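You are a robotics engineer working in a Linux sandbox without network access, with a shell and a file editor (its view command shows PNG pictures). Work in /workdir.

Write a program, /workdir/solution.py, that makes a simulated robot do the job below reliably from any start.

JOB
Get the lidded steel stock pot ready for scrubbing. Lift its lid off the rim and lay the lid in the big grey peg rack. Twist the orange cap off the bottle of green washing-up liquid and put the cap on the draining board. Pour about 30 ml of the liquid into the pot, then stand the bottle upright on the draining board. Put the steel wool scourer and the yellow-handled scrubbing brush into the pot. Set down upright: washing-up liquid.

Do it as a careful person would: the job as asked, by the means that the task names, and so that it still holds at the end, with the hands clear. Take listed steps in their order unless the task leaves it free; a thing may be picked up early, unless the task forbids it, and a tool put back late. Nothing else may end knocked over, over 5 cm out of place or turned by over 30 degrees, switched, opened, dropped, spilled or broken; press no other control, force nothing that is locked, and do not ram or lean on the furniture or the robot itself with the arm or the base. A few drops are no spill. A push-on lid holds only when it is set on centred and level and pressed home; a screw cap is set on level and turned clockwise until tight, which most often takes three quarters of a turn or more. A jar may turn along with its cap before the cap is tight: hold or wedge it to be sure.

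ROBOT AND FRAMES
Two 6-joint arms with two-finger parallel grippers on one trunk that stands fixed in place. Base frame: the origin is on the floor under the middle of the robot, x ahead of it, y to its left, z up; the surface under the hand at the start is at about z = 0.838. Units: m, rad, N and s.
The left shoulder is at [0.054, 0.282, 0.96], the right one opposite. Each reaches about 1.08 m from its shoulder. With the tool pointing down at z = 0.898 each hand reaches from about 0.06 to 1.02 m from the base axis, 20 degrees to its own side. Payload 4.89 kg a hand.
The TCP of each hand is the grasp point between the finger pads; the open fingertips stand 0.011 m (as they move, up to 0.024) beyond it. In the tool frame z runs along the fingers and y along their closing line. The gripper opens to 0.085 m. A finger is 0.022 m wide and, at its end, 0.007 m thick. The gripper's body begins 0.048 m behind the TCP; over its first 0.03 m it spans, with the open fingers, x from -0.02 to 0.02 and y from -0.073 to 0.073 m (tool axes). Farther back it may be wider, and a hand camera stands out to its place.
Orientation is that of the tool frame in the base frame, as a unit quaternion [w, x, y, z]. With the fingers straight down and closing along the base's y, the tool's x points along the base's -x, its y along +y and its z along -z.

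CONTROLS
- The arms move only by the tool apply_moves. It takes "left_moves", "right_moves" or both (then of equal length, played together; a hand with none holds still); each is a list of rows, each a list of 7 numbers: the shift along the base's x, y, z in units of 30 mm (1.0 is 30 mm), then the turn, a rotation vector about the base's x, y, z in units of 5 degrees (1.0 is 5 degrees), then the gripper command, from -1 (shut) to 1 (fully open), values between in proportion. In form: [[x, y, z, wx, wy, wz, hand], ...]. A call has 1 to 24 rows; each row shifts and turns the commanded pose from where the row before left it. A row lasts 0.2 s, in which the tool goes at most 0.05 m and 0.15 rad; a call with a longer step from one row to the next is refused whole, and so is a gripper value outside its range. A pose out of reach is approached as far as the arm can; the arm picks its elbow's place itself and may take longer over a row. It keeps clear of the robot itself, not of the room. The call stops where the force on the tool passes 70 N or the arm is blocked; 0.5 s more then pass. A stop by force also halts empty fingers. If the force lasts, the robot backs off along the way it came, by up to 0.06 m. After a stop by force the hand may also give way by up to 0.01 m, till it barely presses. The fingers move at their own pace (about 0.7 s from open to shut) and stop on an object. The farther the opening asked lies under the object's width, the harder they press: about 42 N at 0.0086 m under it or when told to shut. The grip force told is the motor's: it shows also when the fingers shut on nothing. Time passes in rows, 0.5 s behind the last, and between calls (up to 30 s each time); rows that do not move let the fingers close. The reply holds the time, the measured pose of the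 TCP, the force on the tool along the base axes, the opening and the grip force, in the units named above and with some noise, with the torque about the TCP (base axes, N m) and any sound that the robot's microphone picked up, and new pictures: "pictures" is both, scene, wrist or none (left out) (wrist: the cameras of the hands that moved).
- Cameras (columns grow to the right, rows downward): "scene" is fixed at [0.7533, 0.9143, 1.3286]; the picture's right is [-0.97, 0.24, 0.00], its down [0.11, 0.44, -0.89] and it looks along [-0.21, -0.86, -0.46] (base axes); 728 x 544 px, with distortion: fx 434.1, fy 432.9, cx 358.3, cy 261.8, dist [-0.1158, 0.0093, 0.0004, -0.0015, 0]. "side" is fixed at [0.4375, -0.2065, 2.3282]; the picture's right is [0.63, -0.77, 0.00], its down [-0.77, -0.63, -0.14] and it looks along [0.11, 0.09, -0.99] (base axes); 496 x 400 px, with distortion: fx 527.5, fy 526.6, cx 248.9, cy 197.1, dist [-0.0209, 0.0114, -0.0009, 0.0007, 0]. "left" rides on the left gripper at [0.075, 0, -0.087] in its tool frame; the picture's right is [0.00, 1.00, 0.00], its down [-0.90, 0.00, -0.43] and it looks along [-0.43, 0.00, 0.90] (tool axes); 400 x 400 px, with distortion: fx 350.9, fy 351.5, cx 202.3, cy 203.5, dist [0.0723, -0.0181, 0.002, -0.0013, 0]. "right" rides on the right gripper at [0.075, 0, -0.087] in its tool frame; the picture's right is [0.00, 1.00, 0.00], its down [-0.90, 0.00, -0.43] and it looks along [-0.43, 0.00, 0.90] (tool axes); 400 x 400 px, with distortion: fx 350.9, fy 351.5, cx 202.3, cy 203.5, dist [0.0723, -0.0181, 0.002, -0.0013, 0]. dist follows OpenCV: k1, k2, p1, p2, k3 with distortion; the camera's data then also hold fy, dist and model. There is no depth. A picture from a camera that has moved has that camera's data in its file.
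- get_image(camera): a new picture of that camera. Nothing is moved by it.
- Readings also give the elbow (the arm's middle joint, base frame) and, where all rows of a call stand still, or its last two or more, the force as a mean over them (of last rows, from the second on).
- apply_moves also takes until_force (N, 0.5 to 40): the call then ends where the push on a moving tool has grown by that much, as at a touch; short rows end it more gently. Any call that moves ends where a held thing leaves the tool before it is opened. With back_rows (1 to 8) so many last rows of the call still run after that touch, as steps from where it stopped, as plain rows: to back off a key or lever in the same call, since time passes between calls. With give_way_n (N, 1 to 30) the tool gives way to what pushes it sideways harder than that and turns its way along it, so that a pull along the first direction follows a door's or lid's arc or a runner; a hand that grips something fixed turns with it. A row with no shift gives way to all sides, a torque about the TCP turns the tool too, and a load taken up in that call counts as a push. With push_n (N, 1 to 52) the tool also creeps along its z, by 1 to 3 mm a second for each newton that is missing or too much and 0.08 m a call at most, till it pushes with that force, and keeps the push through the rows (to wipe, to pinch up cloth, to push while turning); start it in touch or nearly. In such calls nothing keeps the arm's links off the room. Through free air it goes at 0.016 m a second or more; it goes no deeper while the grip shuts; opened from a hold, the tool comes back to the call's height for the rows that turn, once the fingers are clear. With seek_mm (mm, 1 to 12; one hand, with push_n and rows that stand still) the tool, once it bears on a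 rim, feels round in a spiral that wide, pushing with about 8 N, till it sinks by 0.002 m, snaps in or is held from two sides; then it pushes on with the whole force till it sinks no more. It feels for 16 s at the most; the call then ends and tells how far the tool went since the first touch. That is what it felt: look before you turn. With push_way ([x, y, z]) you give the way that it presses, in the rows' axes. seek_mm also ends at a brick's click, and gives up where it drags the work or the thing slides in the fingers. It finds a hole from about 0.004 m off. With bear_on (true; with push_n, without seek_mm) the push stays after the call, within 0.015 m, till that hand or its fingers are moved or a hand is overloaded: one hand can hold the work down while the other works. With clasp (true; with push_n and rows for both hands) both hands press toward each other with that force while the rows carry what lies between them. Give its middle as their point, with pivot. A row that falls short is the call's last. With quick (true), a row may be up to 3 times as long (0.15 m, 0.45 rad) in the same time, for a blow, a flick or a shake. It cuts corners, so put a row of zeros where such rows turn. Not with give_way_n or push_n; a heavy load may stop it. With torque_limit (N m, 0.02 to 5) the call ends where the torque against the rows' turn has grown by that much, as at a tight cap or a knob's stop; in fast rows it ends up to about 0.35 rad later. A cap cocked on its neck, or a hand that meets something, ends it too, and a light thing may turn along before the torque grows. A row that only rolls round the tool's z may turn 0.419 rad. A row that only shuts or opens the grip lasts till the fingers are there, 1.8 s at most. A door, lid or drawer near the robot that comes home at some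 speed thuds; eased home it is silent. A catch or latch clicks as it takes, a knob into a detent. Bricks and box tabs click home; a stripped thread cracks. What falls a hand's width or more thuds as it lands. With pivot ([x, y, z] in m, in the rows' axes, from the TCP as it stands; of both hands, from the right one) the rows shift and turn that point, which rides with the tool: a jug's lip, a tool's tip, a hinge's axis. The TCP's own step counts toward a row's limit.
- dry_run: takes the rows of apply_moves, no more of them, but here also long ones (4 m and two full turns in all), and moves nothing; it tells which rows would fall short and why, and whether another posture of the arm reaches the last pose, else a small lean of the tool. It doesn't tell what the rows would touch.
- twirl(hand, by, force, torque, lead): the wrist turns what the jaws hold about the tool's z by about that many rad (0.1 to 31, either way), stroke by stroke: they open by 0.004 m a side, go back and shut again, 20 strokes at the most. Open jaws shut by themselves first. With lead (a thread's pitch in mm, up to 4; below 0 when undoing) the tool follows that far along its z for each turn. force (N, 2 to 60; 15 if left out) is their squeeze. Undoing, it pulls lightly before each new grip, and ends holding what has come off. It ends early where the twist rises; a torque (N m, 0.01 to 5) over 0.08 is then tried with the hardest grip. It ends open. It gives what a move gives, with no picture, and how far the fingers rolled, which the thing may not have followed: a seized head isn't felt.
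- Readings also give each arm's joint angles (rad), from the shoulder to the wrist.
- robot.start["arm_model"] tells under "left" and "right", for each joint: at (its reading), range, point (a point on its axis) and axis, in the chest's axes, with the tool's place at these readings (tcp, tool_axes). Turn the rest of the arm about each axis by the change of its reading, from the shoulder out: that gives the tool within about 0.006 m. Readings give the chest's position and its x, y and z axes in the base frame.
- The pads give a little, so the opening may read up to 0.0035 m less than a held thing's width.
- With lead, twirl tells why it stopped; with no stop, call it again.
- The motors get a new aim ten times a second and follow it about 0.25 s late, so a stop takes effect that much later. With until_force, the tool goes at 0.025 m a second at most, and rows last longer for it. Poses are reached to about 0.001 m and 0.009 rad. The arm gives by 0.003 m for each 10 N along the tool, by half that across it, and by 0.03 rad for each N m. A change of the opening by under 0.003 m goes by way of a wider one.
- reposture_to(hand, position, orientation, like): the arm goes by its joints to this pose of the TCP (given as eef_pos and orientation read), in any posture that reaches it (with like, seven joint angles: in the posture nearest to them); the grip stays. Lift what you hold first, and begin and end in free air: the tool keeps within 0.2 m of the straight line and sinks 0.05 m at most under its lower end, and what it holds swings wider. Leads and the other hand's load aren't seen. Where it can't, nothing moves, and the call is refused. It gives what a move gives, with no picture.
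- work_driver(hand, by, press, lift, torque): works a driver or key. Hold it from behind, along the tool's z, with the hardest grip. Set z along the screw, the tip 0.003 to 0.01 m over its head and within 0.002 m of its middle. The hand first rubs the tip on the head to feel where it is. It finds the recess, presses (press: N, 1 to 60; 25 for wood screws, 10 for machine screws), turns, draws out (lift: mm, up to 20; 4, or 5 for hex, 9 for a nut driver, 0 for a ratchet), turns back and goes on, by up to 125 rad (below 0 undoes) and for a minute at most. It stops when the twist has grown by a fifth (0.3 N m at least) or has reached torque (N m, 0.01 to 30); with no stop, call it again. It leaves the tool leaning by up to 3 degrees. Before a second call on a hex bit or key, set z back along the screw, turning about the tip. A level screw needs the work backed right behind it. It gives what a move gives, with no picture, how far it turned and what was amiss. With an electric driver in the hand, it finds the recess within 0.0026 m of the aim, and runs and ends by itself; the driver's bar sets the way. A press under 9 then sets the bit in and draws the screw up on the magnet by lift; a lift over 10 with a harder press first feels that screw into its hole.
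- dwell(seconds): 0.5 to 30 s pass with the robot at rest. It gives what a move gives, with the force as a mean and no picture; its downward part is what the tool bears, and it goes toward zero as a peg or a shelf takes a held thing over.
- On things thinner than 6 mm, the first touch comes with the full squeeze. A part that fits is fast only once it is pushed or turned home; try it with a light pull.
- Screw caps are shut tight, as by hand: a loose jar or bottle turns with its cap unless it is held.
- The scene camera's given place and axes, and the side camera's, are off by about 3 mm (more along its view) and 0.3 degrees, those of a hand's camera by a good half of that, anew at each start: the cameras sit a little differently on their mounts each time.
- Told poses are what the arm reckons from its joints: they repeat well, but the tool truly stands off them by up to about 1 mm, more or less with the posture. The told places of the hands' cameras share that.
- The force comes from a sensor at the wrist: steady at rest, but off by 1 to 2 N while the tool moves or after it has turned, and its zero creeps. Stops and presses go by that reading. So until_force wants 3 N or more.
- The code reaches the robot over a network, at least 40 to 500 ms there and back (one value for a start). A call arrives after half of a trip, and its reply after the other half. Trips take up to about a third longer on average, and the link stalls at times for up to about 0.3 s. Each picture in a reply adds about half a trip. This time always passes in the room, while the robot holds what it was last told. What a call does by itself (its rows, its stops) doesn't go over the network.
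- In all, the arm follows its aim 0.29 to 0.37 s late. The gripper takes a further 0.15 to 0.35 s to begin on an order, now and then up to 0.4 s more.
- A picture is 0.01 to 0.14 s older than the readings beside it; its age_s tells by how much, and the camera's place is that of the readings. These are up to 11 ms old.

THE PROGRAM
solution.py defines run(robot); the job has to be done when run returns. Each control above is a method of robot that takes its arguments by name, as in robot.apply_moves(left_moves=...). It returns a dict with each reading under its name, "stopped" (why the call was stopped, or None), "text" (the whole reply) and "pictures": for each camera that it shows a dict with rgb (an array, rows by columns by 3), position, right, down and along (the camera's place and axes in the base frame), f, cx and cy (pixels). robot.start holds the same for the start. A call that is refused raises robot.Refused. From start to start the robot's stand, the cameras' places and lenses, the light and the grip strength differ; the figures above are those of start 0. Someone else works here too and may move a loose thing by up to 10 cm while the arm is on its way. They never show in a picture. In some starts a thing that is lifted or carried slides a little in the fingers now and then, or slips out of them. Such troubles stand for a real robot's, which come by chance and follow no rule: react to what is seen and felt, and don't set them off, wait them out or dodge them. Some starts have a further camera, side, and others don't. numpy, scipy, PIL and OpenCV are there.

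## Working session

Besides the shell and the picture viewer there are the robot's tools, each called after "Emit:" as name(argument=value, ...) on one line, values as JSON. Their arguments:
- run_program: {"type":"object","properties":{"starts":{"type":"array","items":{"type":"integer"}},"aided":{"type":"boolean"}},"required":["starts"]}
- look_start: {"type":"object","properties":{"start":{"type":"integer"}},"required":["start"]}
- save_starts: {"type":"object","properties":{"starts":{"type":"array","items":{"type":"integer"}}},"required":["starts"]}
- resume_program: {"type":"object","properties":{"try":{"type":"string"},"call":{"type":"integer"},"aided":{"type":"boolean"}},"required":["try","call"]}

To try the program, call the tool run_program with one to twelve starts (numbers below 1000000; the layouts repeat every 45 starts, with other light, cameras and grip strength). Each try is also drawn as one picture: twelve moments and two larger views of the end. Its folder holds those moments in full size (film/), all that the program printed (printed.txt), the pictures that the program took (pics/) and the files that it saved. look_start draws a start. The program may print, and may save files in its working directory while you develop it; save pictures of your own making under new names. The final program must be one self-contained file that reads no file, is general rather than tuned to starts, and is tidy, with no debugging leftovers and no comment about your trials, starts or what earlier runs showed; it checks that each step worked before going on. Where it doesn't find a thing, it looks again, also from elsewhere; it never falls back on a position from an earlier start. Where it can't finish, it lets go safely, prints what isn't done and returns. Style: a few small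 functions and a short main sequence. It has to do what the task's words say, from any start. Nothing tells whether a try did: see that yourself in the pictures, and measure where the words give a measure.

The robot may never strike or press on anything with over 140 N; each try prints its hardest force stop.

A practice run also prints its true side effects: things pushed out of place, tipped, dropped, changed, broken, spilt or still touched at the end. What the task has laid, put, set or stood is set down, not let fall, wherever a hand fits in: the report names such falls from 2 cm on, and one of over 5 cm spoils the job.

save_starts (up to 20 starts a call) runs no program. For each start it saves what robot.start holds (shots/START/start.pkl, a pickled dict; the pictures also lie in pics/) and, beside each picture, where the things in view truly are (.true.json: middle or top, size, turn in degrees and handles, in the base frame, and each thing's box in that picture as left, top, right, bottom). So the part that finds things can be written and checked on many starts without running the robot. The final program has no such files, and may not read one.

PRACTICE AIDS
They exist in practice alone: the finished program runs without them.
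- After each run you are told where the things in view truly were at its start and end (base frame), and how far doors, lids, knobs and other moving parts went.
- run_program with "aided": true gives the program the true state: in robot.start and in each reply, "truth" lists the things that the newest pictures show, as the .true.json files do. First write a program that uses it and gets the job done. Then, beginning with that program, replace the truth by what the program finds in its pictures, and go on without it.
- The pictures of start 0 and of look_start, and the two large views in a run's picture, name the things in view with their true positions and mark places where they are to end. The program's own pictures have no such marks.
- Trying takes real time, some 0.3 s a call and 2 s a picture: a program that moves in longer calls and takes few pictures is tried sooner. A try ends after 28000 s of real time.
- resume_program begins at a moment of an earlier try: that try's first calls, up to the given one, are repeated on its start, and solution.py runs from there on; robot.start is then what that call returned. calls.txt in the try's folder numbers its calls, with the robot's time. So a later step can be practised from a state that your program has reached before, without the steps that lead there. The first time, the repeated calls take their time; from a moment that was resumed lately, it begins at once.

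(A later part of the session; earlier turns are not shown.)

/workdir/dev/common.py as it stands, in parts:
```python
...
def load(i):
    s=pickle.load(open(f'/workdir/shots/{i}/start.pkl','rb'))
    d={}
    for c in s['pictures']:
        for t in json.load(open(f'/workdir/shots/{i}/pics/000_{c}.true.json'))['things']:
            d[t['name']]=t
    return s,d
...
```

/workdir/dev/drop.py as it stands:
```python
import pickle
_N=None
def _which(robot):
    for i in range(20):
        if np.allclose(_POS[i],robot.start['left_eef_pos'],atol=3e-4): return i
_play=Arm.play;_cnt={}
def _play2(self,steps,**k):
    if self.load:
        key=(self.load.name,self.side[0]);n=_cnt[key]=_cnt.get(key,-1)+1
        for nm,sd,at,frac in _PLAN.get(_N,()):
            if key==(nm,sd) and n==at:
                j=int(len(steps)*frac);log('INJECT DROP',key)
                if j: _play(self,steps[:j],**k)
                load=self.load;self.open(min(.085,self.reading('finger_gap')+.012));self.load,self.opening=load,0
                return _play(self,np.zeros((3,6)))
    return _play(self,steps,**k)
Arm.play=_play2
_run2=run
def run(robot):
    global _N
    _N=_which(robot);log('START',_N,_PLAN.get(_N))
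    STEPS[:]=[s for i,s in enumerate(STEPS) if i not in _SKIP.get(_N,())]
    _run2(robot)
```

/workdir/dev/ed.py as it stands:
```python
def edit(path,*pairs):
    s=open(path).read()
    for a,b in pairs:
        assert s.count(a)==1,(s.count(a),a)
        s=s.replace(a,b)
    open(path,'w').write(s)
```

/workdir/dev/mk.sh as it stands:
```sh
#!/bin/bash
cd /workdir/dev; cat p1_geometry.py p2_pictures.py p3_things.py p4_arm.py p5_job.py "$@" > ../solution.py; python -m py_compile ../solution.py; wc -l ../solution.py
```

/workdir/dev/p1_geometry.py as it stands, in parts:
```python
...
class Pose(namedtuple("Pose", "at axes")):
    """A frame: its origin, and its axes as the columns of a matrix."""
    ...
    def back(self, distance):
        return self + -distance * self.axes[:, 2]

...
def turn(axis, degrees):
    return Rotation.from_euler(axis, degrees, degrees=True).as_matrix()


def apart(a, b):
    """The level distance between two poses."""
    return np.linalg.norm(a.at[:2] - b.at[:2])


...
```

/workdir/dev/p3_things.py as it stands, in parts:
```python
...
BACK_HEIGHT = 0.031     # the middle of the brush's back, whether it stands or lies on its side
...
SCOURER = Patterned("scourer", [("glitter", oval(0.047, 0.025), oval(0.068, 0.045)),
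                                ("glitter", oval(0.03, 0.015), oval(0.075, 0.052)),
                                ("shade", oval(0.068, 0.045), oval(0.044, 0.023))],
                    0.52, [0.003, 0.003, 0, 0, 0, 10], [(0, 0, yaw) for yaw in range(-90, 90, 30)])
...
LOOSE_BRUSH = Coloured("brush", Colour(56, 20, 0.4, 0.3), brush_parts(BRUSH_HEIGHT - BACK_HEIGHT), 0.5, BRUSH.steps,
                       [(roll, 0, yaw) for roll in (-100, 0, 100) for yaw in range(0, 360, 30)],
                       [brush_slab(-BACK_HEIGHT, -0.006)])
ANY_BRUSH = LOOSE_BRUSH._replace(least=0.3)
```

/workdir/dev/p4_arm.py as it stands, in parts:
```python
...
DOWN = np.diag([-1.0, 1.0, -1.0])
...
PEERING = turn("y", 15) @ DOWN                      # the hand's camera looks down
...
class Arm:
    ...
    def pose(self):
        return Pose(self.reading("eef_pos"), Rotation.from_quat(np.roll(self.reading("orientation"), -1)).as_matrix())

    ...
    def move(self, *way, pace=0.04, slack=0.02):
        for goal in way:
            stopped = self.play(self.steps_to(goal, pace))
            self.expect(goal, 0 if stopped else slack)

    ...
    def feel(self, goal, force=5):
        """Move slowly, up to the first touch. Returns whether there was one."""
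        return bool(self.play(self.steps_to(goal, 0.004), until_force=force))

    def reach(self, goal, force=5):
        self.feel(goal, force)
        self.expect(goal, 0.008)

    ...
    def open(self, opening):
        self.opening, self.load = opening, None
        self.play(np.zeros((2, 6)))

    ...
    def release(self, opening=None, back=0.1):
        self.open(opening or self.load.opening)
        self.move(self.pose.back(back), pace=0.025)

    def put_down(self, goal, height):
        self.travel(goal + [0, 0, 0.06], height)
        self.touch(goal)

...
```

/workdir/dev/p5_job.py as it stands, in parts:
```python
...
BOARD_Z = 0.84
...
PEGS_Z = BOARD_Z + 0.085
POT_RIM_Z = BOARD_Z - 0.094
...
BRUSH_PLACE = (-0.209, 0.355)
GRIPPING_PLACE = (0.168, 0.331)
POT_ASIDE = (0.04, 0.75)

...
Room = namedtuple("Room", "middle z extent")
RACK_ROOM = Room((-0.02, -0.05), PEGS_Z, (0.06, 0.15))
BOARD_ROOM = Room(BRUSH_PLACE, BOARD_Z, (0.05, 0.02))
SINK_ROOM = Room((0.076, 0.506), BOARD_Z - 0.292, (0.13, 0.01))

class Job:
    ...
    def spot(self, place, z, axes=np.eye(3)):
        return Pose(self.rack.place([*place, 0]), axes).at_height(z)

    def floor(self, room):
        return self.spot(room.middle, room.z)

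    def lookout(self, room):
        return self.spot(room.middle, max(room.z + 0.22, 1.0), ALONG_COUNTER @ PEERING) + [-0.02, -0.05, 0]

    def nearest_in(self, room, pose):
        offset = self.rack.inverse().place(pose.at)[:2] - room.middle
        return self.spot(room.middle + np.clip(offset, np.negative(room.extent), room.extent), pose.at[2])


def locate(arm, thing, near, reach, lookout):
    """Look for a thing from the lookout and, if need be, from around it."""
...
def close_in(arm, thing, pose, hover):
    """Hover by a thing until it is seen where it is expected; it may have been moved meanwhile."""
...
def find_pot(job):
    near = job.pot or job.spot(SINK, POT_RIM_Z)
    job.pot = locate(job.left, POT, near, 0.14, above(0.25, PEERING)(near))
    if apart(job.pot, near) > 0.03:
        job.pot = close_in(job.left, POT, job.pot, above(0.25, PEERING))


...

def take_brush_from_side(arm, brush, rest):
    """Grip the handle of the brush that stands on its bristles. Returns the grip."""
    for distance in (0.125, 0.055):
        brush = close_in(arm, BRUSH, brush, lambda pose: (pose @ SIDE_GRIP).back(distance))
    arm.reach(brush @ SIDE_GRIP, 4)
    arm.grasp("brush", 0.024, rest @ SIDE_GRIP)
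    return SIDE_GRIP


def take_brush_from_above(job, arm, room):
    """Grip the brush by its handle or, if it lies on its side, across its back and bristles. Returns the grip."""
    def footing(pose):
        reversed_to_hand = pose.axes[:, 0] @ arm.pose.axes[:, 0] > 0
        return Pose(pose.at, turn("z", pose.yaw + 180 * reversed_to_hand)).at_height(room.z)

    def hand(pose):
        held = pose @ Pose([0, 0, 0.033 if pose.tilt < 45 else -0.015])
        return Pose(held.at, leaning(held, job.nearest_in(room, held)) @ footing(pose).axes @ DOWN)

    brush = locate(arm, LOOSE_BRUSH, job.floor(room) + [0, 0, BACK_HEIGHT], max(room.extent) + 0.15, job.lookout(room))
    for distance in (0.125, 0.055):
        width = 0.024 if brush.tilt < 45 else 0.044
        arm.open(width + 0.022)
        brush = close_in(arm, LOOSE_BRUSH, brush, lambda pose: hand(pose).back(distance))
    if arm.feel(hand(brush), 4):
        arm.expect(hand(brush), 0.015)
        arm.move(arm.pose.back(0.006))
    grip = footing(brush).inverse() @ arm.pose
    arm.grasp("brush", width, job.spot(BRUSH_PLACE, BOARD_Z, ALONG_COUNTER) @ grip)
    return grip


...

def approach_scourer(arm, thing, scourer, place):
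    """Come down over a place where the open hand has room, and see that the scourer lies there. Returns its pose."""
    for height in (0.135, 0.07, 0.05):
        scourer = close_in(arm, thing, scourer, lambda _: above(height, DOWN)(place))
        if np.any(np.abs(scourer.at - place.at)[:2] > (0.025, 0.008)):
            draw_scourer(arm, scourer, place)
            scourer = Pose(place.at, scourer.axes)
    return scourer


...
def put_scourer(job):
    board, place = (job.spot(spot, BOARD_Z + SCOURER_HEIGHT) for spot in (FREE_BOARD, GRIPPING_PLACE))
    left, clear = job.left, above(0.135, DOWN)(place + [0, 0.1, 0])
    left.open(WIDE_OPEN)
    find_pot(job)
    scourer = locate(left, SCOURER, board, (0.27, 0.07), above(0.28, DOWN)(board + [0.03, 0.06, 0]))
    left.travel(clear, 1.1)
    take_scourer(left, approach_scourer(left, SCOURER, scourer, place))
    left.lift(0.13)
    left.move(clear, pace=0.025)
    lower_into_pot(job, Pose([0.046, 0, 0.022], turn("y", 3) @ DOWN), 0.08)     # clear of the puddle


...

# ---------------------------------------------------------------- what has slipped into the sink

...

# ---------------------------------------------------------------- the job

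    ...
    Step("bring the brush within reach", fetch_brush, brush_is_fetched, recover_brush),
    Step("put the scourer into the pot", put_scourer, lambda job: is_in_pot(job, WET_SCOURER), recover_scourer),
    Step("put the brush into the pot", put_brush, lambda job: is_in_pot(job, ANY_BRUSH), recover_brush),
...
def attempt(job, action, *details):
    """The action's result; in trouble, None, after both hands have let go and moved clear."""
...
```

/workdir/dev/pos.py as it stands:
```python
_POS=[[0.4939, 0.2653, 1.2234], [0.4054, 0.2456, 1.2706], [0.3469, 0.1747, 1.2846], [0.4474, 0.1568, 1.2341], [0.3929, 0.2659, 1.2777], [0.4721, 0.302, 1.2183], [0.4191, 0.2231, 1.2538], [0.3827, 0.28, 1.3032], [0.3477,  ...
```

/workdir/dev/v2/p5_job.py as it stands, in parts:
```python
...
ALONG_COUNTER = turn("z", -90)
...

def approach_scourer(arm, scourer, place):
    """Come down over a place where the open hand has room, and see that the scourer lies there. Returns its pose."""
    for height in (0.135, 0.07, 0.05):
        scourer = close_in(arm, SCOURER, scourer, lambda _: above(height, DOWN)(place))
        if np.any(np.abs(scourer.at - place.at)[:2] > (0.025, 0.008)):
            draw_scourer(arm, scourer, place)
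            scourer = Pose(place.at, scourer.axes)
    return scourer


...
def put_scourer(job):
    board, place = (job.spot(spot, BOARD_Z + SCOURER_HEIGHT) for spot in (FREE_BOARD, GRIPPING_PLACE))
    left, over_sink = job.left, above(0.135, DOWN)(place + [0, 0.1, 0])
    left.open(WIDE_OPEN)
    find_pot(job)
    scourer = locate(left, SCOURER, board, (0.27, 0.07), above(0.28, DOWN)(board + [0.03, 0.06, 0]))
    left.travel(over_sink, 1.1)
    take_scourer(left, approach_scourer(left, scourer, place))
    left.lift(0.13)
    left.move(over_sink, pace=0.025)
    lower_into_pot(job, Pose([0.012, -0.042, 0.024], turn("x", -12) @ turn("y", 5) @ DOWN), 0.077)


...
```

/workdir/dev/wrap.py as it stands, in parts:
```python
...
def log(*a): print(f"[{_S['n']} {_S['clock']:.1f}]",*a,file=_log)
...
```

```bash
cd /workdir; cat > dev/lh <<'E'
#!/bin/bash
# lh run pattern nlines [occurrence]
n=$(grep -n -- "$2" /workdir/runs/$1/log.txt | sed -n "${4:-1}p" | cut -d: -f1)
tail -n +$n /workdir/runs/$1/log.txt | grep -v 'TRUE.*\(dish\|tap\|soap\|swing\|lamp\|sponge\|basket\|cutlery\)' | head -$3 | sed 's/stopped in row//; s/the force on the tool changed by as much as was asked.*/TOUCH/; s/; the commanded.*measured one//; s/ cpu .*//; s/(the readings.*stop)//; s/(left hand)//; s/steel wool //; s/scrubbing //' | cut -c1-170
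E
chmod +x dev/lh; dev/lh 024_start6 "recover_scourer" 95
```

```text
[97 175.2] --- recover_scourer
[98 177.9] mv l [0.6021, 0.3149, 1.1308] F [0.1, 0.0, -0.4] gap 0.0851  
[99 181.0] mv l [0.6887, 0.142, 1.1291] F [0.7, -2.5, 1.1] gap 0.0851  
[100 182.5] mv l [0.6881, 0.1431, 1.0] F [1.4, -2.9, 1.2] gap 0.0851  
[101 182.5] FIND scourer ok 0.81 [0.7671 0.2161 0.573 ] yaw -118.0 tilt 0.0
[101 182.5] --- slide_pot
[102 187.3] mv l [0.6883, 0.1426, 1.1298] F [1.1, -2.9, 0.8] gap 0.0851  
[103 190.5] mv l [0.6024, 0.3145, 1.1294] F [-0.3, -0.5, -0.2] gap 0.0851  
[104 192.0] mv l [0.6022, 0.3144, 0.996] F [0.1, -0.4, 0.2] gap 0.0851  
[105 192.0] FIND open pot ok 0.81 [0.6018 0.3149 0.7463] yaw -0.1 tilt 3.2
[106 196.7] mv l [0.6021, 0.3143, 0.9962] F [0.0, 0.0, 0.4] gap 0.0356  
[107 198.8] mv l [0.5348, 0.2142, 0.7839] F [0.7, -1.4, 1.5] gap 0.0356  
[108 202.1] mv l [0.538, 0.2175, 0.7344] F [-0.2, -0.1, 0.1] gap 0.0356  
[109 203.9]   TRUE stock pot [0.607, 0.317, 0.651] -3.0 3
[109 203.9] mv l [0.5367, 0.2182, 0.7342] F [-3.5, 1.1, 0.3] gap 0.0073  
[110 205.0]   TRUE stock pot [0.609, 0.31, 0.652] -4.0 1
[110 205.0] mv l [0.5388, 0.2161, 0.7402] F [-0.1, 3.0, -6.8] gap 0.0073  
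[111 209.3]   TRUE stock pot [0.679, 0.423, 0.649] -6.0 3
[111 209.3] mv l [0.6086, 0.3363, 0.7439] F [-1.6, -4.4, -1.8] gap 0.0064  
[112 210.5]   TRUE stock pot [0.68, 0.426, 0.649] -5.0 3
[112 210.5] mv l [0.6101, 0.3379, 0.7428] F [-5.9, -3.9, 18.3] gap 0.0064  
[113 212.4] mv l [0.6102, 0.338, 0.7429] F [-0.2, -0.2, -0.5] gap 0.0353  
[114 214.1] mv l [0.6047, 0.3373, 0.8348] F [-0.5, -0.3, -0.7] gap 0.0353  
[115 216.5] mv l [0.6041, 0.3368, 1.1302] F [0.1, -0.7, -0.9] gap 0.0353  
[116 218.2]   TRUE spray gun [0.915, 0.668, 1.333] -90.0 0
[116 218.2] mv l [0.6733, 0.4369, 1.1305] F [-1.2, 0.8, -1.4] gap 0.0353  
[117 219.7] mv l [0.6733, 0.437, 0.9951] F [-0.6, 1.0, -1.2] gap 0.0353  
[118 219.7] FIND open pot ok 0.65 [0.6813 0.4262 0.7441] yaw -0.0 tilt 1.2
[118 219.7] --- fish_out_scourer
[119 224.4] mv l [0.6735, 0.4371, 0.9951] F [-0.8, 1.0, -1.3] gap 0.0851  
[120 226.0] mv l [0.6737, 0.437, 1.1303] F [-0.5, 1.2, -1.9] gap 0.0851  
[121 229.1] mv l [0.6887, 0.1422, 1.1302] F [0.6, -1.7, 0.2] gap 0.0851  
[122 230.6] mv l [0.6874, 0.143, 0.9999] F [0.4, -1.5, 0.6] gap 0.0851  
[123 230.6] FIND scourer ok 0.75 [0.7648 0.2186 0.565 ] yaw -121.7 tilt 0.0
[124 234.7] mv l [0.7646, 0.2018, 0.7002] F [-0.9, 0.9, -0.2] gap 0.0851  
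[125 234.7] FIND scourer ok 0.78 [0.7638 0.2241 0.565 ] yaw -130.1 tilt 0.0
[126 237.8] mv l [0.7646, 0.2019, 0.7001] F [-0.8, 0.9, -0.2] gap 0.0  
[127 241.0] mv l [0.765, 0.2161, 0.6699] F [0.4, -1.7, 1.0] gap 0.0  
[128 245.5] mv l [0.7629, 0.2215, 0.6017] F [0.1, 0.5, 0.7] gap 0.0 STOP  19 : TOUCH
[129 247.0]   TRUE scourer [0.764, 0.201, 0.562] 51.0 0
[129 247.0] mv l [0.7656, 0.2032, 0.6007] F [0.4, 2.2, 5.3] gap 0.0  
[130 247.9] mv l [0.764, 0.2027, 0.6372] F [0.1, 0.2, -0.1] gap 0.0  
[131 249.8] mv l [0.764, 0.2027, 0.6377] F [0.2, 0.1, -0.1] gap 0.0851  
[132 253.0] mv l [0.7657, 0.2025, 0.6359] F [-1.0, 2.4, -1.3] gap 0.0851  
[133 253.0] FIND scourer ok 0.75 [0.7594 0.2029 0.565 ] yaw -129.4 tilt 0.0
[134 255.1] mv l [0.7646, 0.203, 0.6148] F [-1.1, 2.5, -1.1] gap 0.0851  
[135 255.1] FIND scourer ok 0.76 [0.7596 0.2022 0.565 ] yaw -134.9 tilt 0.0
[136 260.2] mv l [0.7601, 0.2023, 0.6145] F [0.8, -0.5, 0.2] gap 0.0851  
[137 264.3]   TRUE stock pot [0.691, 0.417, 0.65] -9.0 4
[137 264.3] mv l [0.7637, 0.2025, 0.5588] F [-1.7, 0.4, 1.6] gap 0.0851 STOP  18 : the force on the tool passed its limit at 70 N ; the commanded pose is now the me NOTE 
[138 265.3]   TRUE stock pot [0.688, 0.421, 0.649] -9.0 3
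[138 265.3] mv l [0.7628, 0.2028, 0.5659] F [-0.2, -0.1, -0.3] gap 0.0851  NOTE the left forearm leant on something, up to 8 N
[139 267.8] mv l [0.7639, 0.2021, 0.5666] F [-0.3, 0.1, -0.4] gap 0.0655  NOTE the left forearm leant on something, up to 7 N
[140 270.8]   TRUE scourer [0.763, 0.201, 0.976] 51.0 0
[140 270.8] mv l [0.7631, 0.2024, 0.9793] F [-0.5, -0.2, -0.5] gap 0.0655  NOTE the left forearm leant on something, up to 7 N
[141 274.9]   TRUE scourer [0.8, 0.016, 0.976] -175.0 0
[141 274.9] mv l [0.8006, 0.0173, 0.9799] F [-2.4, 3.2, -1.8] gap 0.0655  
[142 276.0]   TRUE scourer [0.799, 0.015, 0.916] -174.0 1
[142 276.0] mv l [0.7997, 0.0163, 0.9202] F [-2.2, 3.0, -1.1] gap 0.0655  
[143 280.2]   TRUE scourer [0.8, 0.017, 0.855] -174.0 0
[143 280.2] mv l [0.8004, 0.0188, 0.8583] F [0.2, 0.2, 0.2] gap 0.0655 STOP  18 : TOUCH
[144 281.7] mv l [0.8004, 0.0188, 0.8584] F [0.0, 0.3, -0.4] gap 0.0851  
[145 283.4] mv l [0.7997, 0.0189, 0.9582] F [0.0, 0.4, -0.9] gap 0.0851  
[146 285.0] mv l [0.7992, 0.138, 0.9886] F [-0.2, -0.1, -0.1] gap 0.0851  
[146 285.0] --- slide_pot
[147 286.5] mv l [0.7992, 0.1383, 1.1298] F [-0.3, -0.1, -0.6] gap 0.0851  
[148 288.8] mv l [0.6817, 0.4266, 1.1299] F [-0.2, 0.2, -0.3] gap 0.0851  
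[149 290.4] mv l [0.6813, 0.4261, 0.9943] F [-0.1, 0.8, -0.3] gap 0.0851  
[150 290.4] FIND open pot ok 0.68 [0.6898 0.4228 0.7427] yaw -0.0 tilt 1.5
[151 295.0] mv l [0.6813, 0.4261, 0.9944] F [0.2, 0.5, -0.2] gap 0.0353  
[152 297.0] mv l [0.6255, 0.3251, 0.7895] F [0.4, -0.6, 0.4] gap 0.0353  
[153 300.3] mv l [0.6252, 0.3235, 0.7398] F [0.1, -1.0, 0.1] gap 0.0353  
[154 302.0]   TRUE stock pot [0.685, 0.419, 0.649] -9.0 3
[154 302.0] mv l [0.626, 0.3245, 0.7395] F [2.0, 1.1, -0.5] gap 0.0073  
[155 303.2]   TRUE stock pot [0.682, 0.417, 0.651] -9.0 4
[155 303.2] mv l [0.6253, 0.3232, 0.7452] F [1.4, 1.7, -9.1] gap 0.0073  
[156 307.5]   TRUE stock pot [0.596, 0.306, 0.657] -6.0 7
[156 307.5] mv l [0.5389, 0.2156, 0.7542] F [0.8, 3.0, -8.2] gap 0.0067  
[157 308.6]   TRUE stock pot [0.598, 0.307, 0.653] -6.0 5
[157 308.6] mv l [0.5374, 0.2129, 0.7454] F [-4.1, -3.2, 1.1] gap 0.0067  
[158 311.0]   TRUE stock pot [0.596, 0.3, 0.65] -6.0 3
[158 311.0] mv l [0.5382, 0.2133, 0.7461] F [-0.4, -3.0, 0.1] gap 0.0347  
[159 312.8]   TRUE stock pot [0.6, 0.294, 0.65] -6.0 3
[159 312.8] mv l [0.5376, 0.2165, 0.8421] F [0.0, -1.0, -0.6] gap 0.0347  
[160 315.2]   TRUE stock pot [0.598, 0.296, 0.649] -6.0 3
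[160 315.2] mv l [0.5377, 0.2164, 1.1299] F [-0.3, -0.8, -0.6] gap 0.0347  
[161 317.0] mv l [0.6018, 0.3145, 1.1294] F [-0.6, 0.3, -1.2] gap 0.0347  
[162 318.5] mv l [0.6029, 0.3147, 0.9958] F [-0.3, 0.7, -0.8] gap 0.0347  
[163 318.5] FIND open pot ok 0.83 [0.5968 0.2949 0.7439] yaw -0.0 tilt 2.6
[163 318.5] --- slide_pot
[164 321.7] mv l [0.5964, 0.295, 0.9945] F [-0.3, 0.8, -1.2] gap 0.0347  
[165 321.7] FIND open pot ok 0.87 [0.5963 0.2935 0.7446] yaw 0.1 tilt 2.9
[166 324.7] mv l [0.5965, 0.2951, 0.9946] F [-0.4, 0.8, -1.3] gap 0.0347  
[167 326.8] mv l [0.5309, 0.1929, 0.7826] F [0.0, -0.8, -0.1] gap 0.0347  
[168 330.1] mv l [0.5318, 0.1946, 0.7333] F [-0.1, 0.1, 0.2] gap 0.0344  
```

```bash
cd /workdir; for s in 8 9 14; do echo "##### $s"; dev/lh 024_start$s "INJECT" 900 | grep -B2 "passed its limit\|TROUBLE\|^.\{5,14\} --- \(sl\|fi\)" | grep -v "^--\|MISS -1" | head -48; done | cut -c1-150
```

```text
##### 8
[107 180.2] mv l [0.4725, 0.1763, 1.024] F [0.2, -0.2, -0.6] gap 0.0371  NOTE heard: thud, thud
[108 182.1] mv l [0.4725, 0.1763, 1.024] F [0.2, -0.3, -0.5] gap 0.0  
[108 182.1] TROUBLE the brush is not in the fingers
[121 206.3] mv l [0.6863, 0.1879, 0.9993] F [0.7, 0.3, 0.3] gap 0.0456  
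[122 206.3] FIND brush ok 0.51 [0.5943 0.2415 0.573 ] yaw -179.4 tilt 100.0
[122 206.3] --- slide_pot
[138 240.3] mv l [0.6705, 0.4815, 0.9961] F [0.0, 0.2, 0.3] gap 0.0347  
[139 240.3] FIND open pot ok 0.65 [0.678  0.4719 0.742 ] yaw -0.4 tilt 2.0
[139 240.3] --- fish_out_brush
[149 256.6] FIND brush ok 0.73 [0.5939 0.1921 0.579 ] yaw 179.2 tilt 100.0
[150 258.0] mv l [0.593, 0.1875, 0.6345] F [0.5, 0.9, -0.2] gap 0.0656 STOP  2 : TOUCH
[150 258.0] TROUBLE the left hand fell short:  2 : TOUCH
[155 270.2] mv l [0.592, 0.2051, 1.1302] F [0.0, 0.1, -0.2] gap 0.066  
[156 271.9] mv l [0.5003, 0.3402, 1.2207] F [0.5, 0.0, -0.6] gap 0.066  
[156 271.9] --- slide_pot
[189 327.2] mv l [0.3728, -0.0148, 1.0997] F [0.4, 0.1, 0.2] gap 0.0347  
[190 327.2] FIND brush MISS 0.46 [0.4158 0.1462 0.871 ] yaw -9.6 tilt 100.0
[190 327.2] TROUBLE the brush is not to be seen
[201 350.3] mv l [0.6868, 0.1868, 0.9999] F [0.0, -0.4, -0.1] gap 0.0347  
[202 350.3] FIND brush ok 0.53 [0.5965 0.2287 0.573 ] yaw -3.9 tilt 100.0
[202 350.3] --- slide_pot
[218 384.5] mv l [0.6707, 0.4813, 0.9958] F [0.0, 0.0, 0.6] gap 0.0347  
[219 384.5] FIND open pot ok 0.71 [0.672  0.4738 0.7441] yaw -0.6 tilt 1.8
[219 384.5] --- fish_out_brush
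[226 398.8] FIND brush ok 0.71 [0.5886 0.1839 0.579 ] yaw 176.9 tilt 100.0
[227 400.4] mv l [0.5861, 0.1968, 0.7038] F [-0.4, 0.4, 0.5] gap 0.066  
[228 401.6] mv l [0.5877, 0.1869, 0.6505] F [-0.5, 1.8, 0.0] gap 0.0656 STOP  2 : the force on the tool passed its limit at 70 N ; the commanded pose 
[228 401.6] TROUBLE the left hand fell short:  2 : the force on the tool passed its limit at 70 N 
[233 413.6] mv l [0.5876, 0.2073, 1.1302] F [0.0, -0.2, -0.5] gap 0.066  
[234 415.3] mv l [0.5003, 0.3401, 1.2198] F [0.6, -0.6, -0.4] gap 0.066  
[234 415.3] --- slide_pot
[267 471.0] mv l [0.372, -0.0141, 1.0999] F [0.2, -0.3, -0.2] gap 0.0347  
[268 471.0] FIND brush MISS 0.23 [0.519  0.1527 0.871 ] yaw 12.3 tilt 0.0
[268 471.0] TROUBLE the brush is not to be seen
[279 493.7] mv l [0.6864, 0.1883, 0.9996] F [-0.1, -0.5, 0.2] gap 0.0347  
[280 493.7] FIND brush ok 0.51 [0.5891 0.1832 0.573 ] yaw -3.2 tilt 100.0
[280 493.7] --- slide_pot
[296 527.4] mv l [0.6701, 0.4806, 0.9959] F [0.2, 0.1, 0.4] gap 0.0347  
[297 527.4] FIND open pot ok 0.68 [0.677  0.4698 0.7444] yaw -0.4 tilt 1.6
[297 527.4] --- fish_out_brush
[304 541.5] FIND brush ok 0.72 [0.5874 0.1837 0.579 ] yaw 176.9 tilt 100.0
[305 543.0] mv l [0.5868, 0.1969, 0.7031] F [-0.5, -0.7, 0.8] gap 0.066  
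[306 544.3] mv l [0.5866, 0.1865, 0.6497] F [0.2, 1.7, 0.3] gap 0.0656 STOP  2 : the force on the tool passed its limit at 70 N ; the commanded pose i
[306 544.3] TROUBLE the left hand fell short:  2 : the force on the tool passed its limit at 70 N 
[311 556.3] mv l [0.5862, 0.2078, 1.1311] F [-0.1, -0.3, -0.7] gap 0.066  
[312 558.0] mv l [0.5001, 0.3395, 1.2194] F [0.4, -0.3, -0.3] gap 0.066  
[312 558.0] --- slide_pot
[345 614.0] mv l [0.3721, -0.0142, 1.1001] F [0.6, -0.2, -0.3] gap 0.0354  
##### 9
[80 127.7]   TRUE scourer [0.74, 0.194, 0.562] 57.0 180
[80 127.7] mv l [0.7266, 0.2083, 0.988] F [0.3, -1.3, -0.5] gap 0.0  
[80 127.7] TROUBLE the scourer is not in the fingers
[93 152.3] mv l [0.6883, 0.1401, 0.999] F [-0.9, 8.4, 3.1] gap 0.0847  
[94 152.3] FIND scourer ok 0.46 [0.7595 0.2144 0.573 ] yaw -20.9 tilt 0.0
[94 152.3] --- slide_pot
[110 189.2] mv l [0.6722, 0.4341, 0.9965] F [0.9, -2.0, -0.9] gap 0.0355  
[111 189.2] FIND open pot ok 0.66 [0.6744 0.4277 0.7418] yaw -0.2 tilt 1.6
[111 189.2] --- fish_out_scourer
[149 274.5]   TRUE stock pot [0.681, 0.423, 0.649] -4.0 3
[149 274.5] mv l [0.7725, 0.1999, 0.5663] F [-0.3, 0.0, -0.9] gap 0.0852  NOTE the left forearm leant on something, up to 11 N
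[150 276.2] mv l [0.7735, 0.1999, 0.572] F [-0.4, -0.1, -0.2] gap 0.0 STOP  1 : the force on the tool passed its limit at 70 N ; the commanded pose is
[150 276.2] TROUBLE the scourer is not in the fingers
[156 290.8] mv l [0.7734, 0.2, 1.1296] F [0.1, 0.4, -0.8] gap 0.0852  
[157 293.5] mv l [0.5001, 0.3399, 1.2197] F [1.4, -0.9, -0.6] gap 0.0852  
[157 293.5] --- slide_pot
[184 344.6] mv l [0.6319, 0.021, 1.1773] F [0.5, -2.2, -1.4] gap 0.0852  
[185 344.6] FIND scourer MISS 0.28 [ 0.6325 -0.0527  0.857 ] yaw 6.3 tilt 0.0
[185 344.6] TROUBLE the scourer is not to be seen
[195 362.8] mv l [0.688, 0.1405, 0.9989] F [-1.3, 4.3, 1.6] gap 0.0852  
[196 362.8] FIND scourer ok 0.49 [0.8294 0.2185 0.573 ] yaw -94.5 tilt 0.0
[196 362.8] --- slide_pot
[212 399.8] mv l [0.672, 0.434, 0.996] F [-0.1, -2.0, -1.0] gap 0.0348  
[213 399.8] FIND open pot ok 0.70 [0.6743 0.427  0.7437] yaw -0.3 tilt 1.6
[213 399.8] --- fish_out_scourer
[233 438.9] mv l [0.8312, 0.1996, 0.6149] F [0.6, -7.0, -1.8] gap 0.0852  
[234 438.9] FIND scourer ok 0.48 [0.8463 0.2016 0.565 ] yaw 110.0 tilt 0.0
[235 442.6] mv l [0.8365, 0.2092, 0.6138] F [-5.3, -2.2, 1.2] gap 0.0847 STOP  9 : the force on the tool passed its limit at 70 N ; the commanded pose
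[235 442.6] TROUBLE the left hand fell short:  9 : the force on the tool passed its limit at 70 N 
[240 454.8] mv l [0.8335, 0.2089, 1.1306] F [0.0, 0.3, -0.4] gap 0.0852  
[241 457.5] mv l [0.4994, 0.3395, 1.22] F [0.8, -4.2, -1.9] gap 0.0852  
[241 457.5] --- slide_pot
[268 508.6] mv l [0.6324, 0.0206, 1.1769] F [0.5, -2.5, -1.4] gap 0.0852  
[269 508.6] FIND scourer MISS 0.28 [ 0.6574 -0.0347  0.857 ] yaw -61.7 tilt 0.0
[269 508.6] TROUBLE the scourer is not to be seen
[279 526.6] mv l [0.6884, 0.141, 1.0003] F [-1.0, 4.4, 1.7] gap 0.0852  
[280 526.6] FIND scourer ok 0.48 [0.8658 0.2378 0.573 ] yaw -34.0 tilt 0.0
[280 526.6] --- slide_pot
[296 564.1] mv l [0.6723, 0.4347, 0.9956] F [0.1, -2.2, -1.4] gap 0.0348  
[297 564.1] FIND open pot ok 0.69 [0.6759 0.4271 0.7442] yaw -0.4 tilt 1.5
[297 564.1] --- fish_out_scourer
[310 584.9] FIND scourer ok 0.46 [0.8701 0.239  0.565 ] yaw -51.2 tilt 0.0
[311 588.0] mv l [0.8379, 0.2004, 0.7004] F [0.6, -3.4, -1.6] gap 0.0  
[312 591.0] mv l [0.8528, 0.2236, 0.6733] F [-7.8, 3.8, 2.5] gap 0.0 STOP  12 : the force on the tool passed its limit at 70 N ; the commanded pose is
[312 591.0] TROUBLE the left hand fell short:  12 : the force on the tool passed its limit at 70 N 
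[317 603.0] mv l [0.8412, 0.2103, 1.1303] F [-0.1, 0.2, 0.6] gap 0.0  
[318 605.8] mv l [0.5002, 0.34, 1.2206] F [0.9, -5.8, -1.9] gap 0.0  
[318 605.8] --- slide_pot
##### 14
[42 82.5]   TRUE brush [0.437, 0.052, 1.075] -87.0 20
[42 82.5] mv r [0.4255, 0.0609, 1.1184] F [0.1, -0.4, 0.0] gap 0.0176  
[42 82.5] TROUBLE the right hand fell short: out of reach
[86 182.7] mv l [0.7693, 0.1984, 0.9927] F [-0.2, -0.3, 0.0] gap 0.078  NOTE heard: thud, thud
[87 184.9] mv l [0.7693, 0.1984, 0.9927] F [-0.5, -0.6, -0.2] gap 0.0  
[87 184.9] TROUBLE the scourer is not in the fingers
[100 212.4] mv l [0.6781, 0.1916, 1.0004] F [2.0, -1.2, -0.2] gap 0.0852  
[101 212.4] FIND scourer ok 0.78 [0.8071 0.3248 0.573 ] yaw -120.8 tilt 0.0
[101 212.4] --- slide_pot
[111 240.6]   TRUE stock pot [0.666, 0.473, 0.649] -3.0 3
[111 240.6] mv l [0.5951, 0.3834, 0.7522] F [-3.2, -9.0, 17.4] gap 0.0072  
[112 242.0] mv l [0.5963, 0.3857, 0.7463] F [0.9, -2.1, 2.8] gap 0.0068 STOP  3 : the force on the tool passed its limit at 70 N ; the commanded pose 
[112 242.0] TROUBLE the left hand fell short:  3 : the force on the tool passed its limit at 70 N 
[117 251.4]   TRUE stock pot [0.592, 0.279, 0.644] -20.0 0
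[117 251.4] mv l [0.5962, 0.3869, 0.9483] F [1.9, 0.8, -1.5] gap 0.0 STOP  6 : the held thing left the tool 
[117 251.4] TROUBLE the left hand fell short:  6 : the held thing left the tool
[117 251.4] --- slide_pot
[123 265.3] mv l [0.5276, 0.1816, 0.7997] F [1.7, 3.9, 1.5] gap 0.0348  
[124 266.5] mv l [0.5275, 0.1814, 0.7994] F [0.0, -0.5, -0.2] gap 0.0348 STOP  2 : TOUCH
[124 266.5] TROUBLE the left hand fell short:  2 : TOUCH
[129 278.8] mv l [0.5269, 0.1826, 1.1303] F [0.3, 0.3, -0.1] gap 0.0348  
[130 280.8] mv l [0.4998, 0.3402, 1.2197] F [-2.0, 0.4, 0.0] gap 0.0348  
[130 280.8] --- slide_pot
[135 290.7] mv l [0.5257, 0.1833, 0.7957] F [0.3, 5.9, 2.6] gap 0.0348  
[136 291.9] mv l [0.5256, 0.183, 0.7949] F [0.4, 0.8, -0.3] gap 0.0348 STOP  2 : TOUCH
[136 291.9] TROUBLE the left hand fell short:  2 : TOUCH
[141 304.2] mv l [0.5251, 0.1845, 1.1301] F [0.3, 0.0, 0.1] gap 0.0348  
[142 306.1] mv l [0.4999, 0.3393, 1.2199] F [-2.1, -0.8, 0.3] gap 0.0348  
[142 306.1] --- slide_pot
[147 315.4] mv l [0.5256, 0.1824, 0.7953] F [1.7, 1.8, 1.9] gap 0.0348  
[148 316.6] mv l [0.5253, 0.1827, 0.792] F [0.3, 1.9, -0.5] gap 0.0348 STOP  3 : TOUCH
[148 316.6] TROUBLE the left hand fell short:  3 : TOUCH
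[153 329.2] mv l [0.5254, 0.1863, 1.1299] F [0.6, 0.4, -0.8] gap 0.0348  
[154 331.1] mv l [0.4995, 0.3401, 1.219] F [-1.3, -0.2, -0.2] gap 0.0348  
[154 331.1] --- slide_pot
[159 340.7] mv l [0.5251, 0.1828, 0.7957] F [0.4, 3.6, 3.0] gap 0.0348  
[160 341.9] mv l [0.5254, 0.1826, 0.7956] F [0.8, 2.8, 1.4] gap 0.0348 STOP  2 : TOUCH
[160 341.9] TROUBLE the left hand fell short:  2 : TOUCH
[178 379.2] mv l [0.6247, 0.0707, 1.1768] F [-0.8, 1.2, -0.4] gap 0.0852  
[179 379.2] FIND scourer MISS 0.32 [0.6594 0.0103 0.857 ] yaw -75.1 tilt 0.0
[179 379.2] TROUBLE the scourer is not to be seen
[189 400.4] mv l [0.6779, 0.1918, 0.9996] F [1.4, -0.8, -0.3] gap 0.0852  
[190 400.4] FIND scourer ok 0.77 [0.7964 0.3265 0.573 ] yaw 38.4 tilt 0.0
[190 400.4] --- slide_pot
[196 417.2] mv l [0.5263, 0.1827, 0.7956] F [-0.9, 4.2, 4.9] gap 0.0356  
[197 418.4] mv l [0.5258, 0.1827, 0.7951] F [0.0, 2.5, -0.2] gap 0.0356 STOP  2 : TOUCH
[197 418.4] TROUBLE the left hand fell short:  2 : TOUCH
[202 430.8] mv l [0.5258, 0.184, 1.1305] F [0.8, 0.0, -0.6] gap 0.0356  
```

```bash
cd /workdir/dev; python - <<'E'
from ed import edit
s=open('p5_job.py').read()
a=s.index('# ---------------------------------------------------------------- what has slipped');b=s.index('# ---------------------------------------------------------------- the job')
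s=s[:a]+'''# ---------------------------------------------------------------- a brush that has slipped into the sink

RIM_GRIP = Pose(axes=turn("z", -40)) @ Pose([0, -0.118, -0.006], DOWN)


def slide_pot(job, goal):
    """Grip the pot's rim and ease the pot over the sink's floor. Returns whether it is then seen at the goal."""
    find_pot(job)
    left, grip = job.left, job.pot @ RIM_GRIP
    left.open(0.035)
    left.move(grip.back(0.07))
    left.reach(grip)
    left.open(0)
    for shift, force in (([0, 0, 0.008], 20), (goal.at - job.pot.at, 20), ([0, 0, -0.008], 6)):
        left.feel(left.pose + shift, force)
    job.pot += left.pose.at - grip.at
    left.release(0.035)
    find_pot(job)
    return apart(job.pot, goal) < 0.025


def fish_out_brush(job):
    left = job.left
    take_brush_from_above(job, left, SINK_ROOM)
    left.reach(left.pose.back(0.1), 15)
    left.put_down(left.load.rest, 1.0)
    left.release()


def recover_brush(job):
    """If the brush lies beside the pot, bring it back to the board; the pot makes way meanwhile."""
    find_brush(job, job.left, ANY_BRUSH, SINK_ROOM)
    place = job.pot
    if attempt(job, slide_pot, job.spot(POT_ASIDE, POT_RIM_Z)):
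        attempt(job, fish_out_brush)
    if not any(attempt(job, slide_pot, place) for _ in range(3)):
        print("Not done: slide the pot back to its place")


'''+s[b:]
open('p5_job.py','w').write(s)
edit('p5_job.py',
(', recover_scourer)',')'),
('def approach_scourer(arm, thing, scourer, place):','def approach_scourer(arm, scourer, place):'),
('close_in(arm, thing, scourer, lambda _','close_in(arm, SCOURER, scourer, lambda _'),
('approach_scourer(left, SCOURER, scourer, place))','approach_scourer(left, scourer, place))'),
('POT_ASIDE = (0.04, 0.75)','POT_ASIDE = (0.066, 0.74)'),
('Room((-0.02, -0.05), PEGS_Z, (0.06, 0.15))','Room((-0.06, 0), PEGS_Z, 0.08)'),
('Room(BRUSH_PLACE, BOARD_Z, (0.05, 0.02))','Room(BRUSH_PLACE, BOARD_Z, 0.03)'),
('Room((0.076, 0.506), BOARD_Z - 0.292, (0.13, 0.01))','Room((-0.04, 0.55), BOARD_Z - 0.292, 0.01)'),
('''    def floor(self, room):
        return self.spot(room.middle, room.z)

    def lookout(self, room):
        return self.spot(room.middle, max(room.z + 0.22, 1.0), ALONG_COUNTER @ PEERING) + [-0.02, -0.05, 0]

''',''),
('np.negative(room.extent)','-room.extent'),
('''locate(arm, LOOSE_BRUSH, job.floor(room) + [0, 0, BACK_HEIGHT], max(room.extent) + 0.15, job.lookout(room))''','find_brush(job, arm, LOOSE_BRUSH, room)'),
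('''def take_brush_from_side(''','''def find_brush(job, arm, thing, room):
    lookout = job.spot(room.middle, max(room.z, BOARD_Z) + 0.19, ALONG_COUNTER @ DOWN)
    return locate(arm, thing, job.spot(room.middle, room.z + BACK_HEIGHT), room.extent + 0.15, lookout)


def take_brush_from_side('''))
edit('drop.py',('''                return _play(self,np.zeros((3,6)))
''','''                if sd=='r': self.load=None;self.opening=.06;_play(self,[np.r_[-.03*self.pose.axes[:,2]-[0,0,.015],0,0,0]]*2);self.load,self.opening=load,0
                return _play(self,np.zeros((3,6)))
'''))
E
cat > plan.py <<'E'
_PLAN={3:[('brush','l',2,.35)],4:[('brush','l',2,.5),('brush','r',2,.8)],5:[('brush','l',2,.25)],6:[('brush','l',1,.9)],
9:[('brush','l',2,.6)],12:[('brush','r',2,1),('brush','l',2,.45)],14:[('brush','l',2,.53)],8:[('brush','l',2,.42)]}
_SKIP={k:(2,3) for k in _PLAN}
E
./mk.sh wrap.py pos.py plan.py drop.py; cd ..; dev/lh 024_start3 "fish_out" 22 | cut -c1-120;  dev/lh 024_start6 "INJECT DROP ('brush" 150 | grep "FIND\|TRUE\|TROUBLE\|---"| cut -c1-120
```

```text
976 ../solution.py
[138 302.7] --- fish_out_brush
[139 307.6] mv l [0.6695, 0.4366, 1.1308] F [-0.1, -0.7, -0.7] gap 0.0352  
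[140 311.2] mv l [0.685, 0.1417, 1.1291] F [-0.5, 1.2, 2.0] gap 0.0352  
[141 313.2] mv l [0.6856, 0.1424, 1.0001] F [-0.8, 0.8, 1.9] gap 0.0352  
[142 313.2] FIND brush ok 0.57 [0.516  0.1576 0.579 ] yaw 154.7 tilt 0.0
[143 316.2] mv l [0.6856, 0.1423, 1.0004] F [-0.7, 0.4, 2.1] gap 0.046  
[144 319.2] mv l [0.5437, 0.1701, 0.7332] F [-0.1, -0.2, -0.3] gap 0.046  
[145 319.2] FIND brush ok 0.55 [0.517  0.1563 0.579 ] yaw -24.8 tilt 0.0
[146 321.9] mv l [0.5438, 0.1701, 0.7333] F [0.2, -0.3, -0.2] gap 0.046  
[147 323.5] mv l [0.5298, 0.1621, 0.6651] F [0.0, 0.1, 0.0] gap 0.046  
[148 323.5] FIND brush MISS 0.37 [0.5522 0.1762 0.579 ] yaw 166.6 tilt 0.0
[149 326.7] mv l [0.5297, 0.1622, 0.6649] F [-0.1, 0.1, -0.1] gap 0.046  
[150 326.7] FIND brush MISS 0.37 [0.5552 0.1757 0.579 ] yaw 167.3 tilt 0.0
[151 329.6] mv l [0.5298, 0.1622, 0.6648] F [-0.1, -0.1, -0.3] gap 0.046  
[152 329.6] FIND brush MISS 0.37 [0.5576 0.1746 0.579 ] yaw 167.6 tilt 0.0
[153 332.8] mv l [0.5288, 0.1613, 0.6661] F [-0.1, 0.0, 0.2] gap 0.046  
[154 332.8] FIND brush MISS 0.37 [0.5781 0.1725 0.579 ] yaw 172.8 tilt 0.0
[154 332.8] TROUBLE the brush is not where it was
[155 336.5] dwell l [0.5287, 0.1614, 0.6659] F [0.2, 0.1, 0.0] gap 0.046  
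[156 337.8] mv r [0.3204, -0.3302, 1.1993] F [1.0, -1.1, -2.0] gap 0.0449  
[157 339.7] dwell l [0.5287, 0.1614, 0.6659] F [0.3, 0.1, 0.0] gap 0.046  
[158 345.5] mv l [0.5489, 0.1707, 0.753] F [-0.3, 0.0, -0.7] gap 0.046  
[226 435.7]   TRUE brush [0.426, 0.029, 0.987] -90.0 0
[227 437.2]   TRUE brush [0.427, 0.029, 0.882] -90.0 0
[228 439.2] TROUBLE the brush is not in the fingers
[235 454.4] --- <lambda>
[238 457.4] FIND brush MISS -1.00 [0.6116 0.3151 0.5796] yaw 0.3 tilt 3.6
[238 457.4] --- recover_brush
[242 463.8] FIND brush MISS -1.00 [0.7083 0.1925 0.573 ] yaw 0.0 tilt 0.0
[246 468.0] FIND brush MISS -1.00 [0.7083 0.1925 0.573 ] yaw 0.0 tilt 0.0
[250 472.3] FIND brush MISS -1.00 [0.7083 0.1925 0.573 ] yaw 0.0 tilt 0.0
[254 476.7] FIND brush MISS -1.00 [0.7083 0.1925 0.573 ] yaw 0.0 tilt 0.0
[254 476.7] TROUBLE the brush is not to be seen
[260 490.4] --- put_brush
[263 493.6] FIND open pot ok 0.86 [0.6038 0.3082 0.7448] yaw 0.4 tilt 3.7
[267 502.4] FIND brush ok 0.89 [0.4267 0.0353 0.871 ] yaw -89.6 tilt 0.0
[270 505.1] FIND brush ok 0.90 [0.4275 0.0362 0.871 ] yaw -89.8 tilt 0.0
[273 507.9] FIND brush ok 0.88 [0.4272 0.0358 0.871 ] yaw -90.3 tilt 0.0
[276 516.4]   TRUE brush [0.427, 0.029, 1.001] -90.0 0
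[277 516.4] FIND pot's rim ok 0.70 [0.6034 0.3073 0.7448] yaw 0.4 tilt 3.7
[278 519.0]   TRUE brush [0.569, 0.264, 1.002] -49.0 6
[279 520.7]   TRUE brush [0.578, 0.272, 0.818] -49.0 6
[280 526.2]   TRUE brush [0.583, 0.277, 0.722] -49.0 6
[281 531.8]   TRUE brush [0.588, 0.282, 0.626] -49.0 6
[282 533.8]   TRUE brush [0.589, 0.283, 0.606] -49.0 6
[283 535.7]   TRUE brush [0.59, 0.284, 0.599] -49.0 3
[285 538.8] --- <lambda>
[289 544.6] FIND brush ok 0.78 [0.5942 0.2829 0.5791] yaw -48.1 tilt 0.0
```

```bash
cd /workdir; ls; ls dev; cat dev/mk.sh; wc -l dev/p*.py solution.py dev/solution_v2.py; ls runs | tail -20
```

```text
__pycache__
dev
pics
runs
shots
solution.py
start0
view
cal.py
common.py
drop.py
dry.py
e1.py
e10.py
e11.py
e2.py
e3.py
e4.py
e5.py
e6.py
e7.py
e8.py
e9.py
ed.py
k1.py
k2.py
k3.py
k4.py
kin.py
lg
lh
lib0.py
mk.sh
off.py
p1_geometry.py
p2_pictures.py
p3_things.py
p4_arm.py
p5_job.py
plan.py
pos.py
potpics.py
puddle.py
r1.py
replay.py
res.py
sheet.py
slides.py
solution_v2.py
t1.py
t10.py
t11.py
t12.py
t13.py
t14.py
t15.py
t16.py
t17.py
t18.py
t19.py
t2.py
t20.py
t21.py
t22.py
t23.py
t24.py
t25.py
t26.py
t27.py
t3.py
t4.py
t5.py
t6.py
t7.py
t8.py
t9.py
v2
wrap.py
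#!/bin/bash
cd /workdir/dev; cat p1_geometry.py p2_pictures.py p3_things.py p4_arm.py p5_job.py "$@" > ../solution.py; python -m py_compile ../solution.py; wc -l ../solution.py
    68 dev/p1_geometry.py
   118 dev/p2_pictures.py
   101 dev/p3_things.py
   132 dev/p4_arm.py
   476 dev/p5_job.py
     3 dev/plan.py
     1 dev/pos.py
    12 dev/potpics.py
    10 dev/puddle.py
   976 solution.py
   808 dev/solution_v2.py
  2705 total
022_start301
022_start302
022_start303
022_start304
022_start305
022_start306
022_start307
022_start308
022_start309
022_start310
022_start311
023_start303
024_start12
024_start14
024_start3
024_start4
024_start5
024_start6
024_start8
024_start9
```

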